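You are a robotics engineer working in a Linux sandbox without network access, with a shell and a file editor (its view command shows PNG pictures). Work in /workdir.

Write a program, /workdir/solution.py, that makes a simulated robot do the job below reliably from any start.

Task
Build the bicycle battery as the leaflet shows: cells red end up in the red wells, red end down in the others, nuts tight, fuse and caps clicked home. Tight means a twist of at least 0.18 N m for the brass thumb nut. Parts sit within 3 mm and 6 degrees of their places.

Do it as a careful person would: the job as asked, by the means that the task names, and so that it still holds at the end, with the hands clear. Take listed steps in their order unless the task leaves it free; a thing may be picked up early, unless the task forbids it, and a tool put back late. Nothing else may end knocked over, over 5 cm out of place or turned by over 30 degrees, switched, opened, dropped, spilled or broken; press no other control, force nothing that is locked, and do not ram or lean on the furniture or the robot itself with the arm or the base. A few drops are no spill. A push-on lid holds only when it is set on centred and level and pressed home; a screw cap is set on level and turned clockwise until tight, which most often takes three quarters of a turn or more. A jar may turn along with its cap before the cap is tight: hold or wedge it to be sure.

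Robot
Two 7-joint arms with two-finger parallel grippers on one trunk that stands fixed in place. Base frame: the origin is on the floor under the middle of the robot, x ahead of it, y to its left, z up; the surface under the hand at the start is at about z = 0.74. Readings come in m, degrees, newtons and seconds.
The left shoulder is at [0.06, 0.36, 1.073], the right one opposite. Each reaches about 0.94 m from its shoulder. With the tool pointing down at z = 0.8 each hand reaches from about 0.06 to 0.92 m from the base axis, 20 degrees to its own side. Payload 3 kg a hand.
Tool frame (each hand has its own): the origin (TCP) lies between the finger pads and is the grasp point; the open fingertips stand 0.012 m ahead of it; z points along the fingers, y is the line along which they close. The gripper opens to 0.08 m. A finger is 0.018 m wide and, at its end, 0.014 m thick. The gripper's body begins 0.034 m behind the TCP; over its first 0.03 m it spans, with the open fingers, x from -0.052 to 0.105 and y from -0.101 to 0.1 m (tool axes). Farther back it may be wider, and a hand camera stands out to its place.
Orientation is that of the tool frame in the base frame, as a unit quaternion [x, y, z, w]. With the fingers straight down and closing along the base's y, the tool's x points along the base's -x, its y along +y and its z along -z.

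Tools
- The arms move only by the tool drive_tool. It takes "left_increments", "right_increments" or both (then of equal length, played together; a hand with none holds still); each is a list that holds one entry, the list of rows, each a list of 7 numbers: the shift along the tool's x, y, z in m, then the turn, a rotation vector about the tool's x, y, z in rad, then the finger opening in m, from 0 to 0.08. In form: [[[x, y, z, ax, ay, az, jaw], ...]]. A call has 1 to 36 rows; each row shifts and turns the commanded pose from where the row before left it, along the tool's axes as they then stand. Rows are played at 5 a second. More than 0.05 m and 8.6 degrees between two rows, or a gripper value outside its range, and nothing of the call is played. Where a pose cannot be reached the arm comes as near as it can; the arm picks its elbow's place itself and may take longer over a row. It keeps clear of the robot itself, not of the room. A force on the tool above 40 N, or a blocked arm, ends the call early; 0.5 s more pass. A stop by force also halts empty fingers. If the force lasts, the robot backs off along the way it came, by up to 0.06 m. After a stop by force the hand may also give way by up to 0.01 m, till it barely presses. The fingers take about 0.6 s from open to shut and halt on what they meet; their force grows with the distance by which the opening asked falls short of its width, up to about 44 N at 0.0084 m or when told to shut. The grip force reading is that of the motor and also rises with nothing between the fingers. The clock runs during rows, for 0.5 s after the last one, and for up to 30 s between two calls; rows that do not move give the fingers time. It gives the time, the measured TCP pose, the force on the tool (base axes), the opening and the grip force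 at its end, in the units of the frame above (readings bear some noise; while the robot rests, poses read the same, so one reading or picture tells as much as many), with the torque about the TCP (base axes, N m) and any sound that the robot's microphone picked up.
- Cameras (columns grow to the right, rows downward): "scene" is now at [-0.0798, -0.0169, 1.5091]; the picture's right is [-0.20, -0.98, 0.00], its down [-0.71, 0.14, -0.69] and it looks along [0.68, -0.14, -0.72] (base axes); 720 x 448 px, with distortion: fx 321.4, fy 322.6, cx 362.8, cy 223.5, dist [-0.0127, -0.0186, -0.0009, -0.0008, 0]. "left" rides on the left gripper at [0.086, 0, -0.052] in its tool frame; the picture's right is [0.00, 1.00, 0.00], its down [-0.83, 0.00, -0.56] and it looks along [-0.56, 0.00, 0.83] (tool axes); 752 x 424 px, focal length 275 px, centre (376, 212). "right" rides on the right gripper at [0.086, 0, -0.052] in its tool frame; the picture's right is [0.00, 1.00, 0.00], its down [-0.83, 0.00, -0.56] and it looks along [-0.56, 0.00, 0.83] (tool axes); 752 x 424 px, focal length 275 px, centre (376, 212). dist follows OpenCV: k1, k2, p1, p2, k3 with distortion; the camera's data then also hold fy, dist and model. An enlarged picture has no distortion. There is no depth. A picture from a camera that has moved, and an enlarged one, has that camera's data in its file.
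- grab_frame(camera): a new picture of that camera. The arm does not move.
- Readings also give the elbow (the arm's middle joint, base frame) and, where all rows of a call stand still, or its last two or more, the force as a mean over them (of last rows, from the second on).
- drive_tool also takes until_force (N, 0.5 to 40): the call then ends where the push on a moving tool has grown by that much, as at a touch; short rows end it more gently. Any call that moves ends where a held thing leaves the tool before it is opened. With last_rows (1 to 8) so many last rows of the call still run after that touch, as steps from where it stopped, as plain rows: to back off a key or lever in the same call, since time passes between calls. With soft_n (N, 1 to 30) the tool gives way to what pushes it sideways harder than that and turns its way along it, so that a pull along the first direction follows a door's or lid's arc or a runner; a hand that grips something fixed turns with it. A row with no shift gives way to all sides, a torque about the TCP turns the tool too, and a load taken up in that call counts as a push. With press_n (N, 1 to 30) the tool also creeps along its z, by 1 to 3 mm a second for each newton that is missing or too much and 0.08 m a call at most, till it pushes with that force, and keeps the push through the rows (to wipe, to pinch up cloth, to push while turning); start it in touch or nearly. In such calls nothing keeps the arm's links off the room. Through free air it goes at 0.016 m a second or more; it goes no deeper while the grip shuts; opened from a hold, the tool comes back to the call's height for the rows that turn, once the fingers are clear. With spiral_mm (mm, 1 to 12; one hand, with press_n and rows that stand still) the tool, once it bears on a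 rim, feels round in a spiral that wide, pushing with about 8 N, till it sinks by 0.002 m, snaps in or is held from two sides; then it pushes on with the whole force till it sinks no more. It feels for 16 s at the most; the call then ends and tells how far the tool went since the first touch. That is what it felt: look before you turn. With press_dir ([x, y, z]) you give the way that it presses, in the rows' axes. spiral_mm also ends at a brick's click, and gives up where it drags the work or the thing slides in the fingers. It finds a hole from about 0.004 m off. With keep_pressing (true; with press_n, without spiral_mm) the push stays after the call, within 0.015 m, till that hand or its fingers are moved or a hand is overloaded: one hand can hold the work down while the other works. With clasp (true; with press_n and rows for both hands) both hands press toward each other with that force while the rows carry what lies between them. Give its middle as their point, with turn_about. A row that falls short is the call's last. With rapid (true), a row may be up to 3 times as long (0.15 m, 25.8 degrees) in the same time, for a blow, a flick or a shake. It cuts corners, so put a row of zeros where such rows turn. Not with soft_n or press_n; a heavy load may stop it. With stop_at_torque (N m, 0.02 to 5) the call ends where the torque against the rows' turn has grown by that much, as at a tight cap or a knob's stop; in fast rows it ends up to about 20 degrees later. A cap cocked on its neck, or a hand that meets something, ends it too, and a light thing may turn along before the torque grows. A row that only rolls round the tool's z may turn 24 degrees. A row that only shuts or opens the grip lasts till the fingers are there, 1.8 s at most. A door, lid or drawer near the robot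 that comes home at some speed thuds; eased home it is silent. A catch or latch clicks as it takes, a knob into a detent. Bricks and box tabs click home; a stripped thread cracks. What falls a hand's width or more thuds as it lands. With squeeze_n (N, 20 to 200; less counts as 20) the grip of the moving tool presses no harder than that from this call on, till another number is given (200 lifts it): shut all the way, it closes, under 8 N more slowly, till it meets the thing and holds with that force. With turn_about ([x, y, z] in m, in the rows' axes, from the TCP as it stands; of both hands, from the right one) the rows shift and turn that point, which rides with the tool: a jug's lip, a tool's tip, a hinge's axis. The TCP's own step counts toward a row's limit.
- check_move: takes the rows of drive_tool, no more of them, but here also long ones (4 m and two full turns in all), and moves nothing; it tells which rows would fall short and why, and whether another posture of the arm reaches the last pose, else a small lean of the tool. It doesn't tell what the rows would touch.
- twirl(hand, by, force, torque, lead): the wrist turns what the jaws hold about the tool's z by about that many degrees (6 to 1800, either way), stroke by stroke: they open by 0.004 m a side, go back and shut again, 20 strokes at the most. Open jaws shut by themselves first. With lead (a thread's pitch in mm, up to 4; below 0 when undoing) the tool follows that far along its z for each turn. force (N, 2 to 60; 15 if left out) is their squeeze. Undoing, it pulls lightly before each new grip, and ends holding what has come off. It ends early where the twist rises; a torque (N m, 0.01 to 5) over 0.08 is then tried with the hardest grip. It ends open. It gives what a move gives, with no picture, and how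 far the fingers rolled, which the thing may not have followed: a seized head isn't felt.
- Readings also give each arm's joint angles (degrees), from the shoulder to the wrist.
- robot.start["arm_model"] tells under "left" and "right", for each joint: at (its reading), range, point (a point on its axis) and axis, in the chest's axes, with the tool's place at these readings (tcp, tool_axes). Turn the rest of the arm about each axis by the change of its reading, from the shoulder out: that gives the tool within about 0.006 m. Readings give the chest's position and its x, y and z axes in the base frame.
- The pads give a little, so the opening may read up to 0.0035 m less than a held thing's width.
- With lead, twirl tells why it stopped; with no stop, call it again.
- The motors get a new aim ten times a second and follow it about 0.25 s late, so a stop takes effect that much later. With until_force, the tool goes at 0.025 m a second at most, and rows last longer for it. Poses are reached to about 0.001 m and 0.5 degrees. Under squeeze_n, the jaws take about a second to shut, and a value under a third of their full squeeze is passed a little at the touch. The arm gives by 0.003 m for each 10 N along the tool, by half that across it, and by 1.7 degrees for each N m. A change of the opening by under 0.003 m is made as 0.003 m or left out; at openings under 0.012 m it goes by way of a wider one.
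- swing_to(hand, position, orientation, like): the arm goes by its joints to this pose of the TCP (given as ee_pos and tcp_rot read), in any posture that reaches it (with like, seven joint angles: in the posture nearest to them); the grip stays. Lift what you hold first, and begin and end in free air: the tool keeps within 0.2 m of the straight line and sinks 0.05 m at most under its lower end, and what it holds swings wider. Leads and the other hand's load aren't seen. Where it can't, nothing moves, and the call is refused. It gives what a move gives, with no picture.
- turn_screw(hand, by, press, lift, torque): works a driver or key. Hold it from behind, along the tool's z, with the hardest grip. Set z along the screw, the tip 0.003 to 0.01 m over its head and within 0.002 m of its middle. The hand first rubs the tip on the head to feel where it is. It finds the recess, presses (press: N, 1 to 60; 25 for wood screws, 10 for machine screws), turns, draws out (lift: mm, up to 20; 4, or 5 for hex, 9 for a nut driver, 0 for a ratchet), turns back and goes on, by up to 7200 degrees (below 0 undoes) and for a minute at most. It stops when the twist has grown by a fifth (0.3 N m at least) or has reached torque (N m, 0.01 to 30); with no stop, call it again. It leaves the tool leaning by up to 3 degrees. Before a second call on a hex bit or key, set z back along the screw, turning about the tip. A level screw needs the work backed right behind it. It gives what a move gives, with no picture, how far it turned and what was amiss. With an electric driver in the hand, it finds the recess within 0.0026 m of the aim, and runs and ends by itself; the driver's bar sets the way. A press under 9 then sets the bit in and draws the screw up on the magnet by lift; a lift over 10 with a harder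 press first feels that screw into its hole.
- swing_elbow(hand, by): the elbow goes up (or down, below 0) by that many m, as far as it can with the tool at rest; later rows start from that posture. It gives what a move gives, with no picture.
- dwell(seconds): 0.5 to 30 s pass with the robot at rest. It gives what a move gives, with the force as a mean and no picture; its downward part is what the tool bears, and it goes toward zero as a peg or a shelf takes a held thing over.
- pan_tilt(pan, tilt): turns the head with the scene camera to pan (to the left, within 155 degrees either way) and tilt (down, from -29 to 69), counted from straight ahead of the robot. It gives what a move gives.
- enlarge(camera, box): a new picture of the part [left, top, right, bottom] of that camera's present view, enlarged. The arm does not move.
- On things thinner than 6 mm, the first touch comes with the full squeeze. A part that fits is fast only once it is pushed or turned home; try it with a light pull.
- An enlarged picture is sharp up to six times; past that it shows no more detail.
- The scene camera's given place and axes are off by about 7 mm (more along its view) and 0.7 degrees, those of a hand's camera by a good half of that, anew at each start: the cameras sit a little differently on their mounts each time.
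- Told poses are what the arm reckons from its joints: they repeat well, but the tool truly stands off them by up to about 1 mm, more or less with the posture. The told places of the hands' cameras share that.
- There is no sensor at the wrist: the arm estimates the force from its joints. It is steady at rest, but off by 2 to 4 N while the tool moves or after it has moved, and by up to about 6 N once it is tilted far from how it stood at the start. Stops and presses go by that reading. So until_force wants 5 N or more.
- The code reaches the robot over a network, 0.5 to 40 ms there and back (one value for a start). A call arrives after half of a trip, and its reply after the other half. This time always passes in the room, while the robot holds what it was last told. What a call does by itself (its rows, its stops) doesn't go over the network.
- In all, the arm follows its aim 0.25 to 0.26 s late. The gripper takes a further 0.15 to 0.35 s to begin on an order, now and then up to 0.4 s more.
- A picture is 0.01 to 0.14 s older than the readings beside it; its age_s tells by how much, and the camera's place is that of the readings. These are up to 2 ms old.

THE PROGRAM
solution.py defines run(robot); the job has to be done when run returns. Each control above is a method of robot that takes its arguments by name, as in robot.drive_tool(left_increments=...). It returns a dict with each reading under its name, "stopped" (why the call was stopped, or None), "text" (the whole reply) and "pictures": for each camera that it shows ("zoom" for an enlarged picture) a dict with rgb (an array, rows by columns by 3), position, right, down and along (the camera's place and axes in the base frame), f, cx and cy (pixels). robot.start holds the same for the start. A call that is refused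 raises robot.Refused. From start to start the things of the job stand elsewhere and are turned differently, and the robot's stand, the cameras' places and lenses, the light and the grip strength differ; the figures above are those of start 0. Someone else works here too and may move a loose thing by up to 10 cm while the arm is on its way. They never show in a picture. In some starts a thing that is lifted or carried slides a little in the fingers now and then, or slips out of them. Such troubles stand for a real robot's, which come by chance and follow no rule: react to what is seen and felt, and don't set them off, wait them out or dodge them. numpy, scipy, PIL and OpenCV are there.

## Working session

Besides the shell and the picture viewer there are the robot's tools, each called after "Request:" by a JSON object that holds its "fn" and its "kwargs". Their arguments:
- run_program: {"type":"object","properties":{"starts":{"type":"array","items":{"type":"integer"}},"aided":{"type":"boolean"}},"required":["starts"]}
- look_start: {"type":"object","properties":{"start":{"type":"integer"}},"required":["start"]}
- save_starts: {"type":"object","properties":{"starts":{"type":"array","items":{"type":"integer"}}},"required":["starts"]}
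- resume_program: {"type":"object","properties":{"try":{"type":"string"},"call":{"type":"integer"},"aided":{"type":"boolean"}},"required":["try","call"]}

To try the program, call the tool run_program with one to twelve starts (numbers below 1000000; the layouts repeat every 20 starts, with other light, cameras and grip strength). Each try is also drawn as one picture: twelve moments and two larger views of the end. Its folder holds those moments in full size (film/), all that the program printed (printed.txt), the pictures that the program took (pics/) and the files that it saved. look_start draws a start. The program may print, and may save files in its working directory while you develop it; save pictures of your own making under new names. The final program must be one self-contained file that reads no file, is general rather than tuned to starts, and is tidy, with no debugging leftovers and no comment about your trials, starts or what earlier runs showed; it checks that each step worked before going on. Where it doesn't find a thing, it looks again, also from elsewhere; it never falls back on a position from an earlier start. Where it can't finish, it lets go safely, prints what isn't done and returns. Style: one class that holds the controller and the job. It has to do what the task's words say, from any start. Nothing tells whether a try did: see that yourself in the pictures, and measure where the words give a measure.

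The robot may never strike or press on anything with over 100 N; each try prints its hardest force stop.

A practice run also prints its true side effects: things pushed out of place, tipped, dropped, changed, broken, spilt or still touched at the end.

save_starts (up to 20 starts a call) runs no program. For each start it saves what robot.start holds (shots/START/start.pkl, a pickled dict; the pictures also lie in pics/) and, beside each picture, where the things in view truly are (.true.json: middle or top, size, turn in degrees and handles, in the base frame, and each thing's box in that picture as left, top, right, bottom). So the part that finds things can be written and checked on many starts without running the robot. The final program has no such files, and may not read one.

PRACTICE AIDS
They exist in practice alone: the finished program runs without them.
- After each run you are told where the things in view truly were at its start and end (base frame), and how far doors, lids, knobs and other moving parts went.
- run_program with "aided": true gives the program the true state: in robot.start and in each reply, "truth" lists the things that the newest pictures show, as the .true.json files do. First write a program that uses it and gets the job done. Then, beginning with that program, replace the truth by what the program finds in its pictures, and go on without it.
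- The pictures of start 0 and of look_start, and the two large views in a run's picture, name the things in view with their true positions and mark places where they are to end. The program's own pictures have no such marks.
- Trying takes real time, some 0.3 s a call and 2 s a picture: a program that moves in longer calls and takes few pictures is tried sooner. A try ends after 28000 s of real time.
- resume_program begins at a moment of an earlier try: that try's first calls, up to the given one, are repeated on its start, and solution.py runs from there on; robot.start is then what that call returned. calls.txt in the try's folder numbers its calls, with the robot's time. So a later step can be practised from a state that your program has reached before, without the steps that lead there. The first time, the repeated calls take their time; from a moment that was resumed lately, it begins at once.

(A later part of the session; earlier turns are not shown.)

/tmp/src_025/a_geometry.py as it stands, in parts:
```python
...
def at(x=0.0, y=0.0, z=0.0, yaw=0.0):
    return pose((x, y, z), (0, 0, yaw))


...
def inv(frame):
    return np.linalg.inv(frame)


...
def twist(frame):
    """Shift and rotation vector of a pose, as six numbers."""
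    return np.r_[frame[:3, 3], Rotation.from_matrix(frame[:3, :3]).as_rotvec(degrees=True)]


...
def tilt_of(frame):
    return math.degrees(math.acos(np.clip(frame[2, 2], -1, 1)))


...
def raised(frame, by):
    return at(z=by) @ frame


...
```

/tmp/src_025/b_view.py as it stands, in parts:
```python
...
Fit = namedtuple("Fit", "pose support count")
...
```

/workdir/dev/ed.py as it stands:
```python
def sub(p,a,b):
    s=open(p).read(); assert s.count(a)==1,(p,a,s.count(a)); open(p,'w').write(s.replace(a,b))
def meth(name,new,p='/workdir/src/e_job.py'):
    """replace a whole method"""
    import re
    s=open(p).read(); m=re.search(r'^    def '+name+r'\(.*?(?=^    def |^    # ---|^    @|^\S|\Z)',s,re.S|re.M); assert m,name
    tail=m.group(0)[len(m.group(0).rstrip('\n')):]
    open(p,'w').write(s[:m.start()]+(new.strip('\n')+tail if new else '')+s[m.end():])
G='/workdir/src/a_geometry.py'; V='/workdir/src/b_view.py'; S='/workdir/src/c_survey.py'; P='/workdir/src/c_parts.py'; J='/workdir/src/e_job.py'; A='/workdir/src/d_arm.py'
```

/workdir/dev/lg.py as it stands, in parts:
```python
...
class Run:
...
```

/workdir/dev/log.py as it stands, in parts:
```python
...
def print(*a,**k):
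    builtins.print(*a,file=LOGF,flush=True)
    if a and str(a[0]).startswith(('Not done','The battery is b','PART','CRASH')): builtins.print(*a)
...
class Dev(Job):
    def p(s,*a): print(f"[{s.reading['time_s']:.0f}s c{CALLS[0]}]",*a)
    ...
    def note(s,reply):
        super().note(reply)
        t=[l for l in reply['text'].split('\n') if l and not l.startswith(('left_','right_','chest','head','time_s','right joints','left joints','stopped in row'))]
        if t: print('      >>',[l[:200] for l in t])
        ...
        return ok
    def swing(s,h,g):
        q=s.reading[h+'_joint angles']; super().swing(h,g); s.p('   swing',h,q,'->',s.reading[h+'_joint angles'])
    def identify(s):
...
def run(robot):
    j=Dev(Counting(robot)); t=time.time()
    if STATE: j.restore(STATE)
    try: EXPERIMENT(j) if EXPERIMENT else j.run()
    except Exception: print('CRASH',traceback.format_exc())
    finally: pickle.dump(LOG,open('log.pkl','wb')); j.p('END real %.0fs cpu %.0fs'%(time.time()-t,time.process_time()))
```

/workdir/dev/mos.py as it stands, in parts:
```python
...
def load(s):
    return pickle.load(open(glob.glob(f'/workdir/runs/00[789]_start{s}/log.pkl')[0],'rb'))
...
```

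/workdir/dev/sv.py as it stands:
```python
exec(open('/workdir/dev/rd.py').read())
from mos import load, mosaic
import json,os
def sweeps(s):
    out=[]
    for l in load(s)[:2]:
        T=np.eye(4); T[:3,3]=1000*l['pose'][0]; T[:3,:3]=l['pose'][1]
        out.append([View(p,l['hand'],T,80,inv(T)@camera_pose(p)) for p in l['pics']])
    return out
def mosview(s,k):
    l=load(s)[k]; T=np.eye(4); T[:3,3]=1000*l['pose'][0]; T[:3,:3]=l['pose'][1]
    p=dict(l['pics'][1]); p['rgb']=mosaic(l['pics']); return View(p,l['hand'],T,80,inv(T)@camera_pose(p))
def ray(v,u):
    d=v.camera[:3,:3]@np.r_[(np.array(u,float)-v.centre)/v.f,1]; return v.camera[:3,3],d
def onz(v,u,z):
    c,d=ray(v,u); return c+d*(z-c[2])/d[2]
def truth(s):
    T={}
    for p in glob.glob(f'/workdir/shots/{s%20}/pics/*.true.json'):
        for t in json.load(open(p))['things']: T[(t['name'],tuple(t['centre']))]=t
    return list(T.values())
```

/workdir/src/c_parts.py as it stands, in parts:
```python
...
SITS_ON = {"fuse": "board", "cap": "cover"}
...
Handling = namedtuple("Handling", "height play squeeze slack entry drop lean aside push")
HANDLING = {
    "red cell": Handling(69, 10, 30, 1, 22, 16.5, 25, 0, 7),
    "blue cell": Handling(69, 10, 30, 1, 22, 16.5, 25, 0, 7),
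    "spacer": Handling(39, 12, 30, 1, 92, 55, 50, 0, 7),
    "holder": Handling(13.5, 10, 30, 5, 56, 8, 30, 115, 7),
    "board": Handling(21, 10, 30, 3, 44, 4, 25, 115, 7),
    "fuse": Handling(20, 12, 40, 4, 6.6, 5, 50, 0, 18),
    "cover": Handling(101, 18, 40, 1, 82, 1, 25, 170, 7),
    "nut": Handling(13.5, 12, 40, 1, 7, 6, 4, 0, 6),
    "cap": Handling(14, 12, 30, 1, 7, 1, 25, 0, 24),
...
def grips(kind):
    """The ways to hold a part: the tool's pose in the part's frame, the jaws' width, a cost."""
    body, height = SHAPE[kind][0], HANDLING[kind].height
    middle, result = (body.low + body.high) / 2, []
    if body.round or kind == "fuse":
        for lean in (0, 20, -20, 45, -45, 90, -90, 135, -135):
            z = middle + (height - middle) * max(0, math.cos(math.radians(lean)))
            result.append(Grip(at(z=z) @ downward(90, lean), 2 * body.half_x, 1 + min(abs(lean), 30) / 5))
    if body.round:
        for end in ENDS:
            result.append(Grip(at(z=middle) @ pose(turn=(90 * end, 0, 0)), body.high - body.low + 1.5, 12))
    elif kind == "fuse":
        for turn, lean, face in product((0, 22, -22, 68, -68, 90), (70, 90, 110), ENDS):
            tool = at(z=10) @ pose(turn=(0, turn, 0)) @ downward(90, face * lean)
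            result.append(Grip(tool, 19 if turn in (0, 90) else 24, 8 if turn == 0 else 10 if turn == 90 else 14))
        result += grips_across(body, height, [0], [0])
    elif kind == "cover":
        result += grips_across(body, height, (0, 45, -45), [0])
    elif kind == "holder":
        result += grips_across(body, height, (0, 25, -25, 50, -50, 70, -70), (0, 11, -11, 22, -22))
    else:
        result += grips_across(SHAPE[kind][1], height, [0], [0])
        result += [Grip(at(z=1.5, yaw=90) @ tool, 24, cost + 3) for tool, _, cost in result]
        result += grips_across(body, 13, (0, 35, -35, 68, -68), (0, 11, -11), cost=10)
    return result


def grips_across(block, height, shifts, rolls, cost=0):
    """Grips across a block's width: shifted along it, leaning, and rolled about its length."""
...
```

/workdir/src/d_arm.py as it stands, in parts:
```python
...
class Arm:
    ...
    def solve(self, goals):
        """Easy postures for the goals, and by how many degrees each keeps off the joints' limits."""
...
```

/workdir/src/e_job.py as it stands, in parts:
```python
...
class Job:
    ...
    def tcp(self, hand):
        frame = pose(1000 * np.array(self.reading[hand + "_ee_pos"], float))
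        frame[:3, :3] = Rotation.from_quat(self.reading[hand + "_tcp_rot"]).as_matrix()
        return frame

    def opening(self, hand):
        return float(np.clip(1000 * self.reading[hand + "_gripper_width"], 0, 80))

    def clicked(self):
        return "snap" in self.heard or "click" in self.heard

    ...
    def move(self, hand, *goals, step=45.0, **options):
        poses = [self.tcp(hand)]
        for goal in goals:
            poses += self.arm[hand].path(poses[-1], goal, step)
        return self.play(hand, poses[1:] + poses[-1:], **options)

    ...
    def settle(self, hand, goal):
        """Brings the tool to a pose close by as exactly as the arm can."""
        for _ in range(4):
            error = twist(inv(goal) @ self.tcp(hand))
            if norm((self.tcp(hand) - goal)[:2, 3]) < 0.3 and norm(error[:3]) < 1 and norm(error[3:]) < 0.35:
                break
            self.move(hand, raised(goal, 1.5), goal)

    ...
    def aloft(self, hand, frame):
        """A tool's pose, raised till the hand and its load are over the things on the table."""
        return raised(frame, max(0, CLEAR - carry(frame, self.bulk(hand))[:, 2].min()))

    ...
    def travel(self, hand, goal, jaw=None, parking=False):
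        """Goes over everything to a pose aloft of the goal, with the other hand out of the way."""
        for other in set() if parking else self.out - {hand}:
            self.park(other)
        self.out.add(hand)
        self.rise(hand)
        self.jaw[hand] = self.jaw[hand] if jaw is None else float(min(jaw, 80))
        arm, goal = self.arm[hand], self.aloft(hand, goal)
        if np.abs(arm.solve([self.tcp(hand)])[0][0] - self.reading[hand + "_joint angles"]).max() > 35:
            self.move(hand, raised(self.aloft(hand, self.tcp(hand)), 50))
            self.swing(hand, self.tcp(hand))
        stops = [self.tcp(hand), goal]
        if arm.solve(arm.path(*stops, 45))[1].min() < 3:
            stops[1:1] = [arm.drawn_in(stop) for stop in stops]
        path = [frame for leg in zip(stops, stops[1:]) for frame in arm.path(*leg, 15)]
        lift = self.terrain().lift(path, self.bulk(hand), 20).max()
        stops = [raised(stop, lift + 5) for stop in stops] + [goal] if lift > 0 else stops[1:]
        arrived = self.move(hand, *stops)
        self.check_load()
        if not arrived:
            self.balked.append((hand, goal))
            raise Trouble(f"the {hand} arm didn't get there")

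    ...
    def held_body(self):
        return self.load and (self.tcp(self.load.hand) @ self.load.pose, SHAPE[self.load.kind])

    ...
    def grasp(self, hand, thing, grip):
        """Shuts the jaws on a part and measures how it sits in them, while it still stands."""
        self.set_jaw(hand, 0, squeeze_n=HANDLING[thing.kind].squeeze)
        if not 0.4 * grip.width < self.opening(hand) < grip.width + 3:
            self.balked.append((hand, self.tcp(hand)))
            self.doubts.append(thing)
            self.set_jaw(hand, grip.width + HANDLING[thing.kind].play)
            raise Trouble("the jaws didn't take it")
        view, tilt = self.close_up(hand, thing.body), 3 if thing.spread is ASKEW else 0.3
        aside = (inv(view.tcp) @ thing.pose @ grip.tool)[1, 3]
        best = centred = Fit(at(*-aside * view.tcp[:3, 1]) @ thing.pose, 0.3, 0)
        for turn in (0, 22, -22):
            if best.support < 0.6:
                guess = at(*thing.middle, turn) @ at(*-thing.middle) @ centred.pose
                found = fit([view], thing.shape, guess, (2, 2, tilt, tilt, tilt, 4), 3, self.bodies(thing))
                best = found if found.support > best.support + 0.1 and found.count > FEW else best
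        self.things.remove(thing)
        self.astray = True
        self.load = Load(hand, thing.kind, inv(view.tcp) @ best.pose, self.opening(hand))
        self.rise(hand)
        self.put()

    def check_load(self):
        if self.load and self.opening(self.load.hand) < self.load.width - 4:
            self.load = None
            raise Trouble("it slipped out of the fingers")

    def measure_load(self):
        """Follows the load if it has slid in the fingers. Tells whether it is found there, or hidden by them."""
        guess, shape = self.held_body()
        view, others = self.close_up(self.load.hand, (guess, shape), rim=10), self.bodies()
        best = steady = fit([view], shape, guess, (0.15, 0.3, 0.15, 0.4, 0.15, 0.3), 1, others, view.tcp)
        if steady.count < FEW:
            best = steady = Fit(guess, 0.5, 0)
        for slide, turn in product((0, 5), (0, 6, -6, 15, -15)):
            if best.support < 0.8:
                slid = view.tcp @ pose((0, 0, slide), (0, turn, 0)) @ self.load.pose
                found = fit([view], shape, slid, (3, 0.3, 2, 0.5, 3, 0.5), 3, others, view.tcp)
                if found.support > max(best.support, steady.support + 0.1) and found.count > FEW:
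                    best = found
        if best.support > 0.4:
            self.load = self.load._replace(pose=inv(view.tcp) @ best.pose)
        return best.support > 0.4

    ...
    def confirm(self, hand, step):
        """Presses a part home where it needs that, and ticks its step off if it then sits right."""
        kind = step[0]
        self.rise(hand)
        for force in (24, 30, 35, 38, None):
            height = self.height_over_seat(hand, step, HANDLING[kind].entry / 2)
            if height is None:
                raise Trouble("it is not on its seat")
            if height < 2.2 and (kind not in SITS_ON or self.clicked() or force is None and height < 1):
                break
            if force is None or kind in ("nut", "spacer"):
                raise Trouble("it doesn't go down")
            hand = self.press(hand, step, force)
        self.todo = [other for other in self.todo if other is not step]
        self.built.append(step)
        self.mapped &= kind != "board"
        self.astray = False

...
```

```bash
cd /workdir && grep -v "fit#" runs/029*/log.txt | cut -c1-330
```

```text
      play c370 lower left ok=True {'until_force': 10} z=778.7 err=[ 0.09  0.52 -1.15] rot=[ 0.19  0.01 -0.05] F=[-0.7, 0.6, 0.0] T=[0.37, -0.02, 0.4] jaw=30.9/0N None
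      play c372 lower left ok=True {'until_force': 7} z=755.3 err=[-0.48 -0.07  0.45] rot=[ 0.19  0.02 -0.05] F=[-1.7, 0.0, 2.6] T=[0.4, -0.15, 0.38] jaw=30.9/0N None
[624s c372] GRASP fuse left at [488.18 246.89 742.83] tilt 90 slant 45 grip [ 0.    0.   17.89] q [-16.  41.  22. 116.   8.  65.  26.]
      play c373 grasp left ok=True {'squeeze_n': 40} z=755.3 err=[0. 0. 0.] rot=[-0.  0.  0.] F=[-1.1, 0.4, 1.2] T=[0.36, -0.15, 0.39] jaw=18.4/28N None
[628s c375] INSERT fuse [0. 0.] cost 5.5 lift 3.7 slant 45 held [-10.47   0.12   7.42]
      play c379 lower left ok=True {'until_force': 10} z=856.0 err=[0.8  0.28 0.13] rot=[-0.15 -0.18  0.1 ] F=[-2.3, -0.2, -0.8] T=[0.05, -0.1, 0.07] jaw=18.4/28N None
   ** before 0 0 part in seat frame [-0.58 -0.2   7.29  0.25 -0.28  0.45] tool off [-0.55 -0.32  7.23]
      >> ['the left tool went since the first touch: [0.0003, 0.0003, -0.0033]']
      play c387 push_in left ok=True {'spiral_mm': 3, 'press_n': 9, 'press_dir': [0.7092785815548911, 0.0010685160932730475, 0.704927479972827]} z=847.6 err=[ 0.6  0.1 -4.9] rot=[ 0.14 -0.61  0.22] F=[-1.0, 0.2, 7.2] T=[0.18, -0.23, 0.05] jaw=18.0/28N None
   took 17.200000000000045
   ** after part in seat frame [-0.9   1.63  4.02  5.69 -0.02  0.21] tool off [-0.8   0.24  2.33]
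   ** before 1.5 0 part in seat frame [ 1.18 -0.04  7.4  -0.27 -0.28 -0.21] tool off [1.14 0.33 7.03]
      >> ['the left tool went since the first touch: [0.0014, 0.0004, -0.0014]']
      play c395 push_in left ok=True {'spiral_mm': 3, 'press_n': 9, 'press_dir': [0.6401546279789757, 0.006059799227861068, 0.768222188634523]} z=847.3 err=[ 1.7  0.1 -5. ] rot=[ 0.19 -0.28 -0.05] F=[-6.7, 3.0, 8.5] T=[0.17, -0.12, -0.04] jaw=18.0/28N None
   took 18.0
   ** after part in seat frame [ 0.82  1.64  3.29  0.02 -0.41 -0.27] tool off [0.61 1.95 2.03]
   ** before -1.5 0 part in seat frame [-1.73  0.54  7.71 -0.28 -0.29  0.17] tool off [-1.8   0.91  6.43]
      >> ['the left tool went since the first touch: [-0.0019, 0.0019, -0.0021]']
      play c403 push_in left ok=True {'spiral_mm': 3, 'press_n': 9, 'press_dir': [0.6396353157390575, 0.0063033822685376745, 0.7686526720381401]} z=845.3 err=[-1.8  2.2 -6.4] rot=[ 0.1  -0.71  0.86] F=[-3.2, -0.1, 6.7] T=[0.0, -0.36, 0.01] jaw=18.4/28N None
   took 17.899999999999977
   ** after part in seat frame [-3.16 -0.07  2.83  3.11 -0.27 -0.56] tool off [-3.48 -1.39  0.03]
   ** before 0 2 part in seat frame [ 0.28  2.11  7.19  0.02 -0.24 -0.15] tool off [0.18 1.63 5.13]
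      >> ['the left tool went since the first touch: [0.0008, 0.0019, -0.0026]']
      play c411 push_in left ok=False {'spiral_mm': 3, 'press_n': 9, 'press_dir': [0.6071045878168476, -0.004988519202197103, 0.7946062761694657]} z=845.5 err=[ 0.6  1.8 -4.9] rot=[ 4.37 -0.47  3.69] F=[-3.5, 2.0, 5.7] T=[0.09, -0.34, -0.03] jaw=18.4/28N None
   took 17.800000000000068
   ** after part in seat frame [-0.08  2.24  3.19  0.46 -1.53 -5.75] tool off [-1.71  1.76  0.23]
   ** before 0 -2.5 part in seat frame [ 0.12 -1.55  7.01  0.   -0.01 -0.06] tool off [ 0.19 -1.99  4.13]
      >> ['the left tool went since the first touch: [0.0, -0.0016, -0.002]']
      play c419 push_in left ok=False {'spiral_mm': 3, 'press_n': 9, 'press_dir': [0.6065027470053139, -0.010627758263532391, 0.7950103575610197]} z=844.0 err=[ 0.6 -1.5 -5.4] rot=[-1.14 -0.01 -0.83] F=[-5.5, -0.5, -0.6] T=[0.31, -0.15, 0.12] jaw=18.0/28N stopped in row 2 (left hand): it sank and bears again, or is held from two
   took 14.100000000000023
   ** after part in seat frame [0.87 1.73 2.53 0.94 0.99 1.28] tool off [ 1.49 -1.03 -1.27]
   ** before 2.2 1 part in seat frame [1.41 1.15 7.44 0.2  0.45 0.28] tool off [ 1.59 -1.42  3.83]
      >> ['the left tool went since the first touch: [-0.0001, 0.0036, -0.0009]']
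      play c427 push_in left ok=False {'spiral_mm': 3, 'press_n': 9, 'press_dir': [0.5965986775300035, -0.003286186025314025, 0.8025330017830158]} z=843.6 err=[ 0.3  3.6 -5.5] rot=[ 3.81 -0.28  3.52] F=[-4.3, -9.4, 7.4] T=[-0.11, -0.29, 0.08] jaw=18.0/28N None
   took 18.0
   ** after part in seat frame [-0.47  0.55  2.57  0.48 -0.76 -4.88] tool off [-1.97 -2.03 -1.67]
   ** before 1.2 0 part in seat frame [ 1.64 -0.11  7.22 -0.33 -0.13  0.12] tool off [ 1.67 -2.53  3.13]
      >> ['the left tool went since the first touch: [0.0027, 0.0002, -0.0004]']
      play c435 push_in left ok=True {'spiral_mm': 3, 'press_n': 22, 'press_dir': [0.5888976266085575, 0.001760883963749807, 0.8082057192710739]} z=843.8 err=[ 3.5  0.1 -4.6] rot=[ 1.63 -0.77  1.2 ] F=[-8.4, 4.2, 10.1] T=[0.1, -0.32, 0.26] jaw=17.7/28N None
   took 18.0
   ** after part in seat frame [ 1.31  3.43  3.23  0.45 -0.61 -1.78] tool off [ 0.7   0.83 -1.47]
   after let go [ 1.63 -0.37 -1.57] [-2.7, -1.1, -1.9]
3.620253678179779
PART DONE
[803s c439] END real 609s cpu 6s
```

```bash
cd /workdir && grep -E "fit#|\*\*" runs/029*/log.txt | cut -c1-130 | awk '/\*\*/{print last; print} {last=$0}' | head -40; python3 - <<'E'
import sys; sys.argv=['x']; exec(open('/workdir/dev/lg.py').read())
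R=Run('029')
print([(n,v['tag'],v['call']) for n,v in enumerate(R.views)])
E
```

```text
      fit#10 measure_load v6 s=0.95 n=152 d=[ 0.05 -0.01  0.  ] r=[ 0.01 -0.03 -0.01]
   ** before 0 0 part in seat frame [-0.58 -0.2   7.29  0.25 -0.28  0.45] tool off [-0.55 -0.32  7.23]
      fit#12 measure_load v7 s=0.93 n=108 d=[ 1.07 -0.16  1.49] r=[4.83 0.19 0.01]
   ** after part in seat frame [-0.9   1.63  4.02  5.69 -0.02  0.21] tool off [-0.8   0.24  2.33]
      fit#23 measure_load v8 s=0.70 n=141 d=[-5.21  1.47  0.49] r=[-6.17  0.17  0.02]
   ** before 1.5 0 part in seat frame [ 1.18 -0.04  7.4  -0.27 -0.28 -0.21] tool off [1.14 0.33 7.03]
      fit#24 measure_load v9 s=0.93 n=107 d=[-0.05 -0.08  0.83] r=[0.01 0.05 0.02]
   ** after part in seat frame [ 0.82  1.64  3.29  0.02 -0.41 -0.27] tool off [0.61 1.95 2.03]
      fit#35 measure_load v10 s=0.64 n=141 d=[-4.78  1.25  0.59] r=[-5.65  0.04  0.  ]
   ** before -1.5 0 part in seat frame [-1.73  0.54  7.71 -0.28 -0.29  0.17] tool off [-1.8   0.91  6.43]
      fit#37 measure_load v11 s=1.00 n=101 d=[ 1.37 -0.59  1.37] r=[ 2.68 -0.44 -0.01]
   ** after part in seat frame [-3.16 -0.07  2.83  3.11 -0.27 -0.56] tool off [-3.48 -1.39  0.03]
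      fit#48 measure_load v12 s=0.63 n=134 d=[-4.46  1.3   0.44] r=[-6.94 -0.1   0.06]
   ** before 0 2 part in seat frame [ 0.28  2.11  7.19  0.02 -0.24 -0.15] tool off [0.18 1.63 5.13]
      fit#49 measure_load v13 s=0.98 n=107 d=[-0.01  0.1   0.78] r=[ 0.01 -0.05 -0.01]
   ** after part in seat frame [-0.08  2.24  3.19  0.46 -1.53 -5.75] tool off [-1.71  1.76  0.23]
      fit#60 measure_load v14 s=0.66 n=143 d=[-4.99  1.31  0.44] r=[-7.18 -0.02  0.09]
   ** before 0 -2.5 part in seat frame [ 0.12 -1.55  7.01  0.   -0.01 -0.06] tool off [ 0.19 -1.99  4.13]
      fit#62 measure_load v15 s=0.96 n=100 d=[ 2.28 -0.45  0.91] r=[ 0.91  0.59 -0.01]
   ** after part in seat frame [0.87 1.73 2.53 0.94 0.99 1.28] tool off [ 1.49 -1.03 -1.27]
      fit#73 measure_load v16 s=0.58 n=129 d=[-2.13  0.74  0.54] r=[ 0.84  0.3  -0.06]
   ** before 2.2 1 part in seat frame [1.41 1.15 7.44 0.2  0.45 0.28] tool off [ 1.59 -1.42  3.83]
      fit#74 measure_load v17 s=0.88 n=101 d=[-0.02 -0.08  0.55] r=[ 0.   -0.24 -0.06]
   ** after part in seat frame [-0.47  0.55  2.57  0.48 -0.76 -4.88] tool off [-1.97 -2.03 -1.67]
      fit#85 measure_load v18 s=0.55 n=133 d=[-2.88  0.83  0.36] r=[-3.18  0.11 -0.  ]
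   ** before 1.2 0 part in seat frame [ 1.64 -0.11  7.22 -0.33 -0.13  0.12] tool off [ 1.67 -2.53  3.13]
      fit#86 measure_load v19 s=0.83 n=105 d=[-0.    0.01  0.4 ] r=[0.01 0.13 0.04]
   ** after part in seat frame [ 1.31  3.43  3.23  0.45 -0.61 -1.78] tool off [ 0.7   0.83 -1.47]
[(0, 'look_closely', 368), (1, 'look_closely', 371), (2, 'grasp', 374), (3, 'measure_load', 377), (4, 'locate_battery', 378), (5, 'locate_battery', 380), (6, 'measure_load', 386), (7, 'measure_load', 388), (8, 'measure_load', 394), (9, 'measure_load', 396), (10, 'measure_load', 402), (11, 'measure_load', 404), (12, 'measure_load', 410), (13, 'measure_load', 412), (14, 'measure_load', 418), (15, 'measure_load', 420), (16, 'measure_load', 426), (17, 'measure_load', 428), (18, 'measure_load', 434), (19, 'measure_load', 436), (20, 'height_over_seat', 439)]
```

```bash
cd /workdir && python3 dev/lg.py 029 10 12 23 24 35 37 48 49 v20
```

```text
(no output)
```

View /workdir/v/a.png

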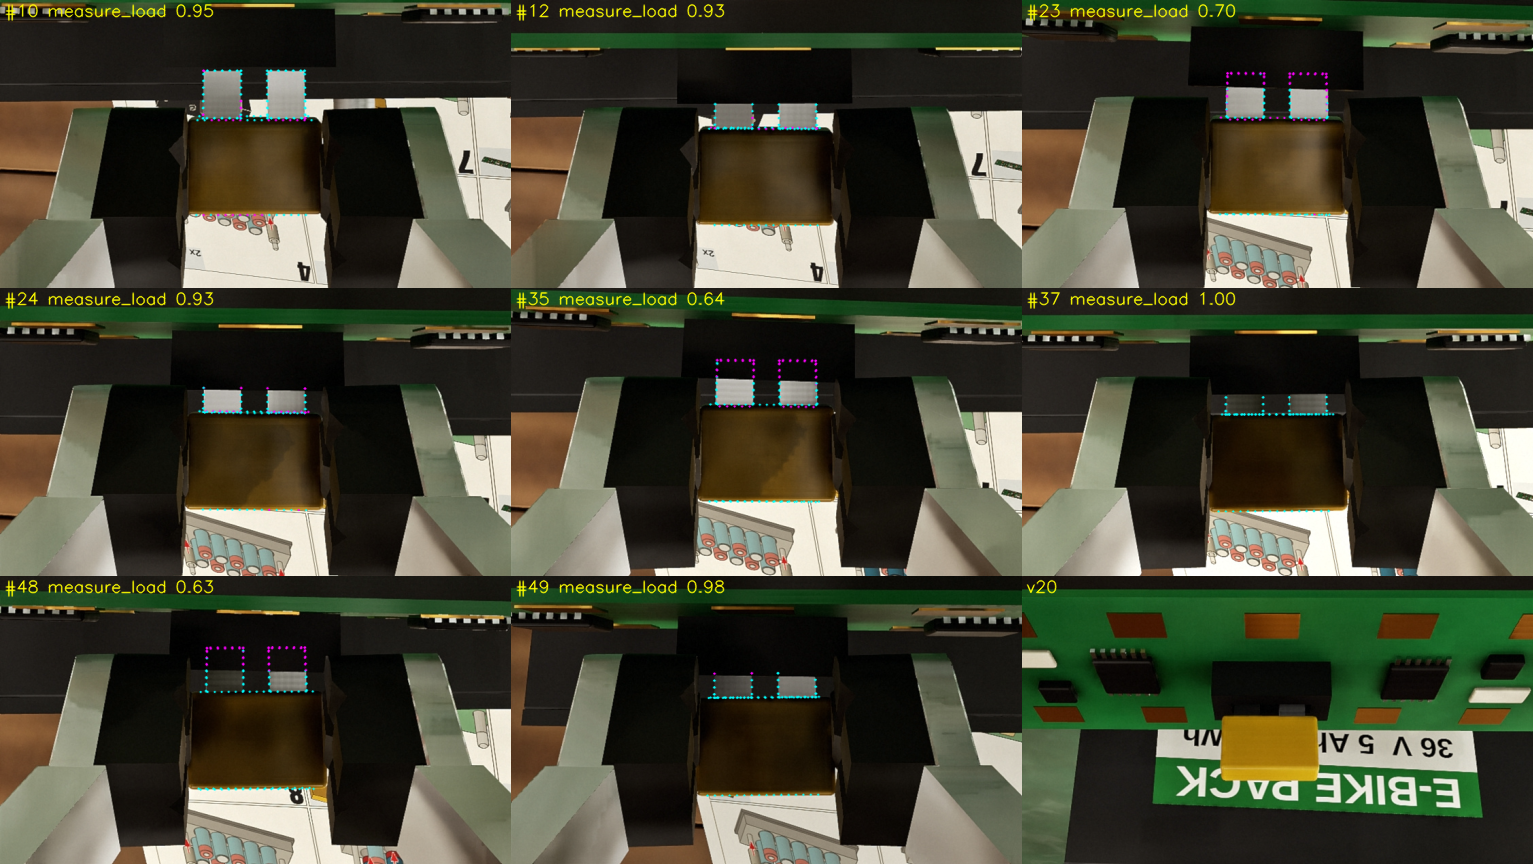

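```bash
cd /workdir && cat > /tmp/x.py <<'E'
class Stop(Exception): pass
def EXPERIMENT(j):
    def push_in(way):
        hand=j.load.hand; h=HANDLING['fuse']
        def err(goal): return (j.tcp(hand)-goal)[:3,3].round(2).tolist(), twist(inv(goal)@j.tcp(hand))[3:].round(2).tolist()
        for k,(dx,dy) in enumerate(((0,0),(2,0),(-1,1),(0.7,-2))):
            goal=raised(at(dx,dy)@way.tool,h.entry+6)
            print('A',k)
            for _ in range(4):
                j.move(hand,raised(goal,1.5),goal); print('   ',err(goal))
            print('B plain')
            goal=at(-1,0.5)@goal
            for _ in range(4):
                j.move(hand,goal); print('   ',err(goal))
            print('C integ')
            goal=at(1,0.5)@goal; aim=goal
            for _ in range(4):
                j.move(hand,raised(aim,1.5),aim); print('   ',err(goal)); aim=at(*(goal-j.tcp(hand))[:3,3])@aim
        raise Stop
    j.push_in=push_in
    try: j.run()
    except Stop: print('PART DONE')
E
./mk dev/log.py /tmp/state.py /tmp/x.py
```

```text
(no output)
```

Request:
{"fn": "resume_program", "kwargs": {"try": "028_start120", "call": 363}}

```text
start 120: the program ran to its end; ended at 688 s after 65 calls; force stops 0; side effects: bp fuse is still touched; picture: runs/030_start120/film.png
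truly, at the start (base frame, m): battery base middle [0.638, -0.197, 0.801], turned -105.0 degrees; lithium cell middle [0.685, 0.04, 0.78], turned -105.0 degrees; lithium cell middle [0.721, 0.173, 0.78], turned -105.0 degrees; lithium cell middle [0.746, 0.071, 0.78], turned -105.0 degrees; lithium cell middle [0.709, 0.129, 0.78], turned -105.0 degrees; lithium cell middle [0.734, 0.027, 0.78], turned -105.0 degrees; lithium cell middle [0.769, 0.16, 0.78], turned -105.0 degrees; lithium cell middle [0.697, 0.084, 0.78], turned -105.0 degrees; lithium cell middle [0.722, -0.017, 0.78], turned -105.0 degrees; lithium cell middle [0.757, 0.116, 0.78], turned -105.0 degrees; lithium cell middle [0.673, -0.004, 0.78], turned -105.0 degrees; cell holder middle [0.473, -0.425, 0.759], turned -13.0 degrees; contact board middle [0.593, -0.453, 0.765], turned -104.0 degrees; battery cover middle [0.766, -0.216, 0.797], turned 70.0 degrees; spacer tube middle [0.599, 0.143, 0.758], turned -121.0 degrees; spacer tube middle [0.449, -0.153, 0.758], turned -1.0 degrees
truly, at the end (base frame, m): battery base middle [0.638, -0.197, 0.801], turned -105.0 degrees; lithium cell middle [0.626, -0.195, 0.783], turned -120.0 degrees; lithium cell middle [0.638, -0.249, 0.783], turned 60.0 degrees; lithium cell middle [0.657, -0.177, 0.783], turned -150.0 degrees; lithium cell middle [0.62, -0.218, 0.783], turned -46.0 degrees; lithium cell middle [0.64, -0.146, 0.783], turned 18.0 degrees; lithium cell middle [0.663, -0.152, 0.783], turned -134.0 degrees; lithium cell middle [0.643, -0.225, 0.783], turned -120.0 degrees; lithium cell middle [0.633, -0.17, 0.783], turned -90.0 degrees; lithium cell middle [0.613, -0.243, 0.783], turned 165.0 degrees; cell holder middle [0.638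, -0.197, 0.812], turned 75.0 degrees; contact board middle [0.639, -0.197, 0.826], turned -105.0 degrees; battery cover middle [0.766, -0.216, 0.797], turned 70.0 degrees; spacer tube middle [0.658, -0.126, 0.788], turned -90.0 degrees; spacer tube middle [0.619, -0.269, 0.788], turned -108.0 degrees; blade fuse middle [0.639, -0.198, 0.85], turned 76.0 degrees
PART DONE
```

```bash
cd /workdir && grep -v "fit#" runs/030*/log.txt | cut -c1-130 | tail -64
```

```text
[628s c375] INSERT fuse [0. 0.] cost 5.5 lift 3.7 slant 45 held [-10.75   0.12   7.84]
      play c379 lower left ok=True {'until_force': 10} z=857.0 err=[-0.29  0.93  1.11] rot=[ 0.15  0.07 -0.01] F=[-1.2, -1.3, -1.6
A 0
    ([0.6, -0.2, -0.19], [0.17, 0.07, 0.02])
    ([-0.4, 0.5, -0.09], [-0.11, 0.1, -0.37])
    ([0.4, -1.1, 0.21], [-0.2, 0.13, 0.3])
    ([-0.8, 0.3, -0.29], [0.08, -0.4, -0.05])
B plain
    ([0.3, -0.2, -0.29], [0.17, 0.07, 0.02])
    ([0.7, 0.9, 0.71], [0.17, 0.07, 0.02])
    ([-0.8, 0.0, -0.29], [-0.44, 0.12, 0.02])
    ([0.7, -0.9, 0.11], [0.17, 0.07, 0.02])
C integ
    ([-0.2, 0.6, 0.11], [0.17, 0.07, 0.02])
    ([-0.3, -1.3, -0.09], [-0.33, -0.24, 0.12])
    ([1.2, 1.5, -0.79], [-0.09, -0.15, -0.24])
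    ([-0.6, -1.4, 0.61], [0.24, 0.32, 0.1])
A 1
    ([-0.6, -0.2, 0.71], [-0.09, -0.15, -0.24])
    ([-0.0, 0.1, -0.49], [-0.05, -0.24, 0.49])
    ([0.2, 0.1, 0.01], [-0.04, 0.32, -0.28])
    ([0.3, 0.4, 0.21], [0.22, -0.06, -0.13])
B plain
    ([-0.7, 0.0, -0.89], [-0.22, 0.02, 0.3])
    ([0.1, 0.1, 0.51], [0.22, -0.06, -0.13])
    ([0.1, 0.1, 0.51], [0.22, -0.06, -0.13])
    ([0.2, 0.0, -0.59], [-0.11, 0.01, 0.26])
C integ
    ([-0.2, 0.2, 0.01], [-0.14, -0.02, -0.1])
    ([0.6, -1.1, 0.01], [-0.08, -0.04, -0.25])
    ([-0.7, 1.3, -0.19], [0.2, -0.03, 0.13])
    ([0.3, -0.9, 0.61], [-0.18, -0.03, -0.21])
A 2
    ([0.3, 0.9, -0.99], [0.25, -0.03, 0.23])
    ([-0.2, -0.4, 0.61], [-0.14, 0.48, -0.25])
    ([-0.1, -0.2, 0.01], [-0.3, -0.34, 0.23])
    ([-0.1, 0.7, 0.21], [0.23, 0.05, -0.13])
B plain
    ([0.2, -0.6, -0.39], [-0.08, 0.22, 0.25])
    ([-0.3, 0.0, 0.21], [0.05, -0.17, 0.08])
    ([-0.2, -0.1, -0.59], [0.05, -0.17, 0.08])
    ([0.7, 0.7, 0.01], [-0.34, 0.33, -0.4])
C integ
    ([-0.0, 0.1, 0.31], [0.05, -0.17, 0.08])
    ([-0.2, -0.8, -0.69], [0.05, -0.17, 0.08])
    ([0.5, 1.4, 0.51], [0.05, 0.33, -0.07])
    ([-0.8, -0.9, -0.09], [0.05, -0.17, 0.08])
A 3
    ([0.2, -0.2, -0.19], [0.05, -0.17, 0.08])
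    ([0.3, 0.2, 0.21], [0.05, 0.33, -0.07])
    ([-0.8, -0.1, -0.69], [0.05, -0.17, 0.08])
    ([0.4, -0.5, 0.01], [0.05, -0.17, 0.08])
B plain
    ([0.3, 0.0, 0.01], [-0.19, 0.33, -0.34])
    ([0.3, 0.1, 0.11], [0.05, -0.17, 0.08])
    ([-0.5, 0.5, 0.11], [0.05, -0.17, 0.08])
    ([0.1, -0.7, 0.51], [0.09, 0.33, 0.04])
C integ
    ([0.4, 0.4, -0.19], [0.05, -0.17, 0.08])
    ([-1.3, -0.3, -0.09], [0.0, -0.18, -0.02])
    ([1.4, -0.3, 0.01], [-0.12, 0.08, -0.11])
    ([-0.4, 0.4, 0.41], [-0.16, 0.23, -0.23])
PART DONE
[688s c428] END real 149s cpu 2s
```

```bash
cd /workdir && grep -v "fit#" runs/028_start121/log.txt | cut -c1-260 | tail -42
```

```text
      >> twist -0.02 [ 0.01  0.   -0.02] yaw 138.5
      play c610 regrip right ok=True {'squeeze_n': 40} z=870.5 err=[0. 0. 0.] rot=[0. 0. 0.] F=[-0.4, 2.5, -3.4] T=[-0.26, -0.01, 0.1] jaw=24.2/38N None
      play c611 screw_down right ok=True {'stop_at_torque': 0.3} z=869.6 err=[ 0.56 -0.53  0.7 ] rot=[-0.13  0.16  0.16] F=[2.9, -1.2, -2.8] T=[-0.15, 0.06, 0.12] jaw=24.2/38N None
      >> twist 0.03 [0.05 0.   0.03] yaw 138.2
      play c620 regrip right ok=True {'squeeze_n': 40} z=870.0 err=[0.1 0.2 0. ] rot=[-0.  0. -0.] F=[0.1, 1.9, -1.1] T=[-0.21, 0.09, 0.09] jaw=24.2/38N None
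      play c621 screw_down right ok=False {'stop_at_torque': 0.3} z=869.5 err=[-0.54 -1.31  1.1 ] rot=[  0.12  -0.4  168.09] F=[-0.5, -1.3, -1.3] T=[-0.03, 0.11, -0.04] jaw=22.6/38N stopped in row 9 (right hand): the torque grew by the amount asked; the comman
      >> twist 0.44 [ 0.02 -0.04  0.44] yaw 137.9
[1061s c625] DONE nut 18 base [ 603.1 -146.6] 137.9
[1069s c628]    swing left [10.0, -49.3, -31.0, 135.0, -23.2, 90.0, 18.3] -> [-37.0, -40.1, 0.6, 136.4, 0.0, 83.5, -6.7]
      play c632 lower left ok=True {'until_force': 10} z=779.3 err=[ 0.77 -1.01  0.36] rot=[ 0.33 -0.09  0.13] F=[0.3, 1.0, 1.2] T=[-0.06, 0.1, 0.1] jaw=32.0/0N None
      play c634 lower left ok=True {'until_force': 7} z=754.5 err=[-0.27  0.25  0.56] rot=[-0.24  0.05 -0.46] F=[0.1, 1.1, 0.7] T=[-0.12, 0.02, 0.11] jaw=32.0/0N None
[1084s c634] GRASP cap left at [ 355.37 -303.05  746.54] tilt 0 slant 0 grip [ 0.  0. 14.] q [-86. -66. 141.  76.  45.  54.  15.]
      play c635 grasp left ok=True {'squeeze_n': 30} z=754.6 err=[-0.1  0.   0.1] rot=[-0.  0. -0.] F=[0.1, 1.2, 0.5] T=[-0.12, 0.03, 0.11] jaw=18.3/28N None
[1088s c637] INSERT cap [21.  0.] cost 1.5 lift 0.0 slant 0 held [-0.2   0.14  0.64]
   REFUSED swing_to it found no way there; nothing moved
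cap: it found no way there; nothing moved
   REFUSED swing_to it found no way there; nothing moved
cap: it found no way there; nothing moved
   REFUSED swing_to it found no way there; nothing moved
cap: it found no way there; nothing moved
   REFUSED swing_to it found no way there; nothing moved
cap: it found no way there; nothing moved
   REFUSED swing_to it found no way there; nothing moved
cap: it found no way there; nothing moved
   REFUSED swing_to it found no way there; nothing moved
cap: it found no way there; nothing moved
      >> ['left hand out of reach, approached as far as the arm can: row 1 (row 1: the arm is stretched; short by 0.025 m and 0.0 degrees)']
      play c650 travel left ok=False {} z=1199.3 err=[  0.1   0.1 -49.8] rot=[0. 0. 0.] F=[0.3, 0.6, 0.0] T=[-0.12, 0.03, 0.1] jaw=18.3/28N None
   REFUSED swing_to it found no way there; nothing moved
cap: it found no way there; nothing moved
      >> ['left hand out of reach, approached as far as the arm can: row 1 (row 1: the arm is stretched; short by 0.023 m and 0.0 degrees)']
      play c652 travel left ok=False {} z=1200.9 err=[  0.   -0.1 -48.4] rot=[ 0.05 -0.25 -0.  ] F=[0.1, 0.5, -0.6] T=[-0.07, 0.02, 0.16] jaw=18.3/29N None
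   REFUSED swing_to it found no way there; nothing moved
cap: it found no way there; nothing moved
[1097s c653] SET DOWN cap
      >> ['left hand out of reach, approached as far as the arm can: row 1 (row 1: the arm is stretched; short by 0.022 m and 0.0 degrees)']
      play c654 travel left ok=False {} z=1204.1 err=[  0.1   1.9 -46.8] rot=[0. 0. 0.] F=[0.6, 0.7, -0.6] T=[-0.13, 0.08, 0.08] jaw=18.3/29N None
   REFUSED swing_to it found no way there; nothing moved
      play c658 finish left ok=False {'until_force': 6} z=754.5 err=[ 0.6 -0.5 14.5] rot=[-0.05  0.25  0.  ] F=[0.3, 1.0, 0.3] T=[-0.1, 0.02, 0.1] jaw=18.3/29N stopped in row 20 (left hand): the force on the tool changed by as much as was asked; the 
[1132s c662]    swing left [-78.9, -50.5, 129.1, 79.2, 39.8, 69.1, 16.5] -> [64.7, 38.1, 1.6, 81.1, -1.0, 61.0, 36.3]
Not done: 2 x cap
[1136s c663] END real 1584s cpu 112s
```

```bash
cd /workdir && cat > /tmp/e.py <<'E'
exec(open('/workdir/dev/ed.py').read())
meth('push_in','''
    def descent(self, way, top):
        """The tool's stops from a height down to the seat. The fuse sways lengthwise to find its narrow slot."""
        end = -16 if self.load.kind in SITS_ON else way.lift or -2.5
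        if self.load.kind == "fuse":
            sways = [at(*way.frame[:3, 0] * 1.5 * math.sin(row * math.pi / 4)) for row in range(1, 25)]
            stops = [sway @ raised(way.tool, top - 0.3 * row) for row, sway in enumerate(sways, 1)]
        else:
            heights = {z for z in [*np.arange(top - 2, top - 11, -2), end + 4, end + 2] if end < z < top}
            stops = [raised(way.tool, height) for height in sorted(heights, reverse=True)]
        return stops + [raised(way.tool, end)]

    def push_in(self, way):
        """Lowers the load onto its seat, centring it anew if it catches. Tells whether it may be let go."""
        hand, kind = self.load[:2]
        handling, tight = HANDLING[kind], kind in SITS_ON
        top = handling.entry + 3
        for _ in range(3):
            self.settle(hand, raised(way.tool, top))
            self.move(hand, *self.descent(way, top), step=2 if tight else 5, until_force=handling.push)
            self.check_load()
            if tight and not self.clicked():
                self.measure_load()
            part = self.held_body()[0]
            if self.clicked() or (part - way.frame)[2, 3] < handling.drop + 2.5 and tilt_of(part) < 8:
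                return True
            top = self.tcp(hand)[2, 3] - way.tool[2, 3] + 1
        return tight
''')
sub(P,'"fuse": Handling(20, 12, 40, 4, 6.6, 5, 50, 0, 18)','"fuse": Handling(20, 12, 40, 4, 6.6, 5, 50, 0, 18)')
E
grep -n "drop" src/*.py
```

```text
src/c_parts.py:64:# meets the battery; drop: how far over its seat it may be let go; lean: how far the tool may lean
src/c_parts.py:67:Handling = namedtuple("Handling", "height play squeeze slack entry drop lean aside push")
src/c_parts.py:81:# By how much a part may be tipped when it is left on the table. A flat one then drops onto a face.
src/e_job.py:342:        easy_lift, most_slant = (handling.drop, handling.lean) if aim == "seat" else (handling.slack, 50)
src/e_job.py:644:            guided = (part - way.frame)[2, 3] < (handling.entry - 1.4 if tight else handling.drop + 2.5)
```

```bash
cd /workdir && cat > /tmp/e.py <<'E'
exec(open('/workdir/dev/ed.py').read())
meth('push_in','''
    def descent(self, way, top):
        """The tool's stops from a height down to the seat. The fuse sways lengthwise to find its narrow slot."""
        end = -16 if self.load.kind in SITS_ON else way.lift or -2.5
        if self.load.kind == "fuse":
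            sways = [at(*way.frame[:3, 0] * 1.5 * math.sin(row * math.pi / 4)) for row in range(1, 25)]
            stops = [sway @ raised(way.tool, top - 0.3 * row) for row, sway in enumerate(sways, 1)]
        else:
            heights = {z for z in [*np.arange(top - 2, top - 11, -2), end + 4, end + 2] if end < z < top}
            stops = [raised(way.tool, height) for height in sorted(heights, reverse=True)]
        return stops + [raised(way.tool, end)]

    def push_in(self, way):
        """Lowers the load onto its seat, centring it anew if it catches. Tells whether it may be let go."""
        hand, kind = self.load[:2]
        handling, tight = HANDLING[kind], kind in SITS_ON
        top = handling.entry + 3
        for _ in range(3):
            self.settle(hand, raised(way.tool, top))
            self.move(hand, *self.descent(way, top), step=2 if tight else 5, until_force=handling.push)
            self.check_load()
            if tight and not self.clicked():
                self.measure_load()
            part = self.held_body()[0]
            guided = (part - way.frame)[2, 3] < (handling.entry - 1.8 if tight else handling.drop + 2.5)
            if self.clicked() or guided and tilt_of(part) < 8:
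                return True
            top = self.tcp(hand)[2, 3] - way.tool[2, 3] + 1
        return tight
''')
sub(P,'result += grips_across(body, height, [0], [0])','result += grips_across(body, height, [0], [0], cost=5)')
sub(P,'"nut": Handling(13.5, 12, 40, 1, 7, 6, 4, 0, 6)','"nut": Handling(13.5, 12, 40, 1, 7, 7.5, 4, 0, 6)')
sub(J,'if height < 2.2 and','if height < 2.9 and')
sub(J,'for turn in (0, 22, -22):','for turn in (0, 22, -22) if self.opening(hand) < grip.width - 3.5 else [0]:')
sub(J,'best = steady = Fit(guess, 0.5, 0)','best = steady = Fit(guess, 0.65, 0)')
meth('swing','''
    def unwind(self, hand):
        """Swings an arm that has wound itself up into an easy posture, if there is a way to."""
        arm, tool = self.arm[hand], self.tcp(hand)
        if np.abs(arm.solve([tool])[0][0] - self.reading[hand + "_joint angles"]).max() > 35:
            tool = raised(self.aloft(hand, raised(tool, -50)), 50)
            self.move(hand, tool)
            with suppress(self.robot.Refused):
                self.note(self.robot.swing_to(
                    hand=hand, position=(tool[:3, 3] / 1000).tolist(), like=arm.solve([tool])[0][0].tolist(),
                    orientation=Rotation.from_matrix(tool[:3, :3]).as_quat().tolist()))
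''')
sub(J,'''        arm, goal = self.arm[hand], self.aloft(hand, goal)
        if np.abs(arm.solve([self.tcp(hand)])[0][0] - self.reading[hand + "_joint angles"]).max() > 35:
            self.move(hand, raised(self.aloft(hand, self.tcp(hand)), 50))
            self.swing(hand, self.tcp(hand))
''','''        self.unwind(hand)
        arm, goal = self.arm[hand], self.aloft(hand, goal)
''')
sub('/workdir/dev/log.py','''    def swing(s,h,g):
        q=s.reading[h+'_joint angles']; super().swing(h,g); s.p('   swing',h,q,'->',s.reading[h+'_joint angles'])''','''    def unwind(s,h):
        q=s.reading[h+'_joint angles']; c=CALLS[0]; super().unwind(h)
        if CALLS[0]>c: s.p('   swing',h,q,'->',s.reading[h+'_joint angles'])''')
E
python3 /tmp/e.py
cat > /tmp/x.py <<'E'
class Stop(Exception): pass
def EXPERIMENT(j):
    pi,cf=j.push_in,j.confirm
    def push_in(way):
        print('OFFSET',OFF); return pi(way._replace(tool=way.frame@at(*OFF)@inv(way.frame)@way.tool))
    def confirm(h,step): cf(h,step); raise Stop
    j.push_in,j.confirm=push_in,confirm
    try: j.run()
    except Stop: print('PART DONE')
OFF=(1.5,0)
E
./mk dev/log.py /tmp/state.py /tmp/x.py
```

```text
(no output)
```

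Request:
{"fn": "resume_program", "kwargs": {"try": "028_start120", "call": 363}}

```text
start 120: the program ran to its end; ended at 713 s after 56 calls; force stops 0; side effects: none; picture: runs/031_start120/film.png
truly, at the start (base frame, m): battery base middle [0.638, -0.197, 0.801], turned -105.0 degrees; lithium cell middle [0.685, 0.04, 0.78], turned -105.0 degrees; lithium cell middle [0.721, 0.173, 0.78], turned -105.0 degrees; lithium cell middle [0.746, 0.071, 0.78], turned -105.0 degrees; lithium cell middle [0.709, 0.129, 0.78], turned -105.0 degrees; lithium cell middle [0.734, 0.027, 0.78], turned -105.0 degrees; lithium cell middle [0.769, 0.16, 0.78], turned -105.0 degrees; lithium cell middle [0.697, 0.084, 0.78], turned -105.0 degrees; lithium cell middle [0.722, -0.017, 0.78], turned -105.0 degrees; lithium cell middle [0.757, 0.116, 0.78], turned -105.0 degrees; lithium cell middle [0.673, -0.004, 0.78], turned -105.0 degrees; cell holder middle [0.473, -0.425, 0.759], turned -13.0 degrees; contact board middle [0.593, -0.453, 0.765], turned -104.0 degrees; battery cover middle [0.766, -0.216, 0.797], turned 70.0 degrees; spacer tube middle [0.599, 0.143, 0.758], turned -121.0 degrees; spacer tube middle [0.449, -0.153, 0.758], turned -1.0 degrees
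truly, at the end (base frame, m): battery base middle [0.638, -0.198, 0.801], turned -105.0 degrees; lithium cell middle [0.626, -0.195, 0.783], turned -120.0 degrees; lithium cell middle [0.62, -0.219, 0.783], turned -46.0 degrees; lithium cell middle [0.64, -0.146, 0.783], turned 18.0 degrees; lithium cell middle [0.633, -0.17, 0.783], turned -90.0 degrees; lithium cell middle [0.613, -0.243, 0.783], turned 165.0 degrees; cell holder middle [0.638, -0.198, 0.812], turned 75.0 degrees; contact board middle [0.639, -0.197, 0.826], turned -105.0 degrees; battery cover middle [0.766, -0.216, 0.797], turned 70.0 degrees; spacer tube middle [0.658, -0.126, 0.788], turned -90.0 degrees; spacer tube middle [0.619, -0.27, 0.788], turned -108.0 degrees; blade fuse middle [0.639, -0.197, 0.837], turned 76.0 degrees; brass thumb nut middle [0.457, 0.054, 0.746], turned -89.0 degrees; brass thumb nut middle [0.533, 0.045, 0.746], turned -81.0 degrees; socket cap middle [0.54, -0.05, 0.747], turned 79.0 degrees; socket cap middle [0.555, -0.103, 0.747], turned 38.0 degrees
PART DONE
```

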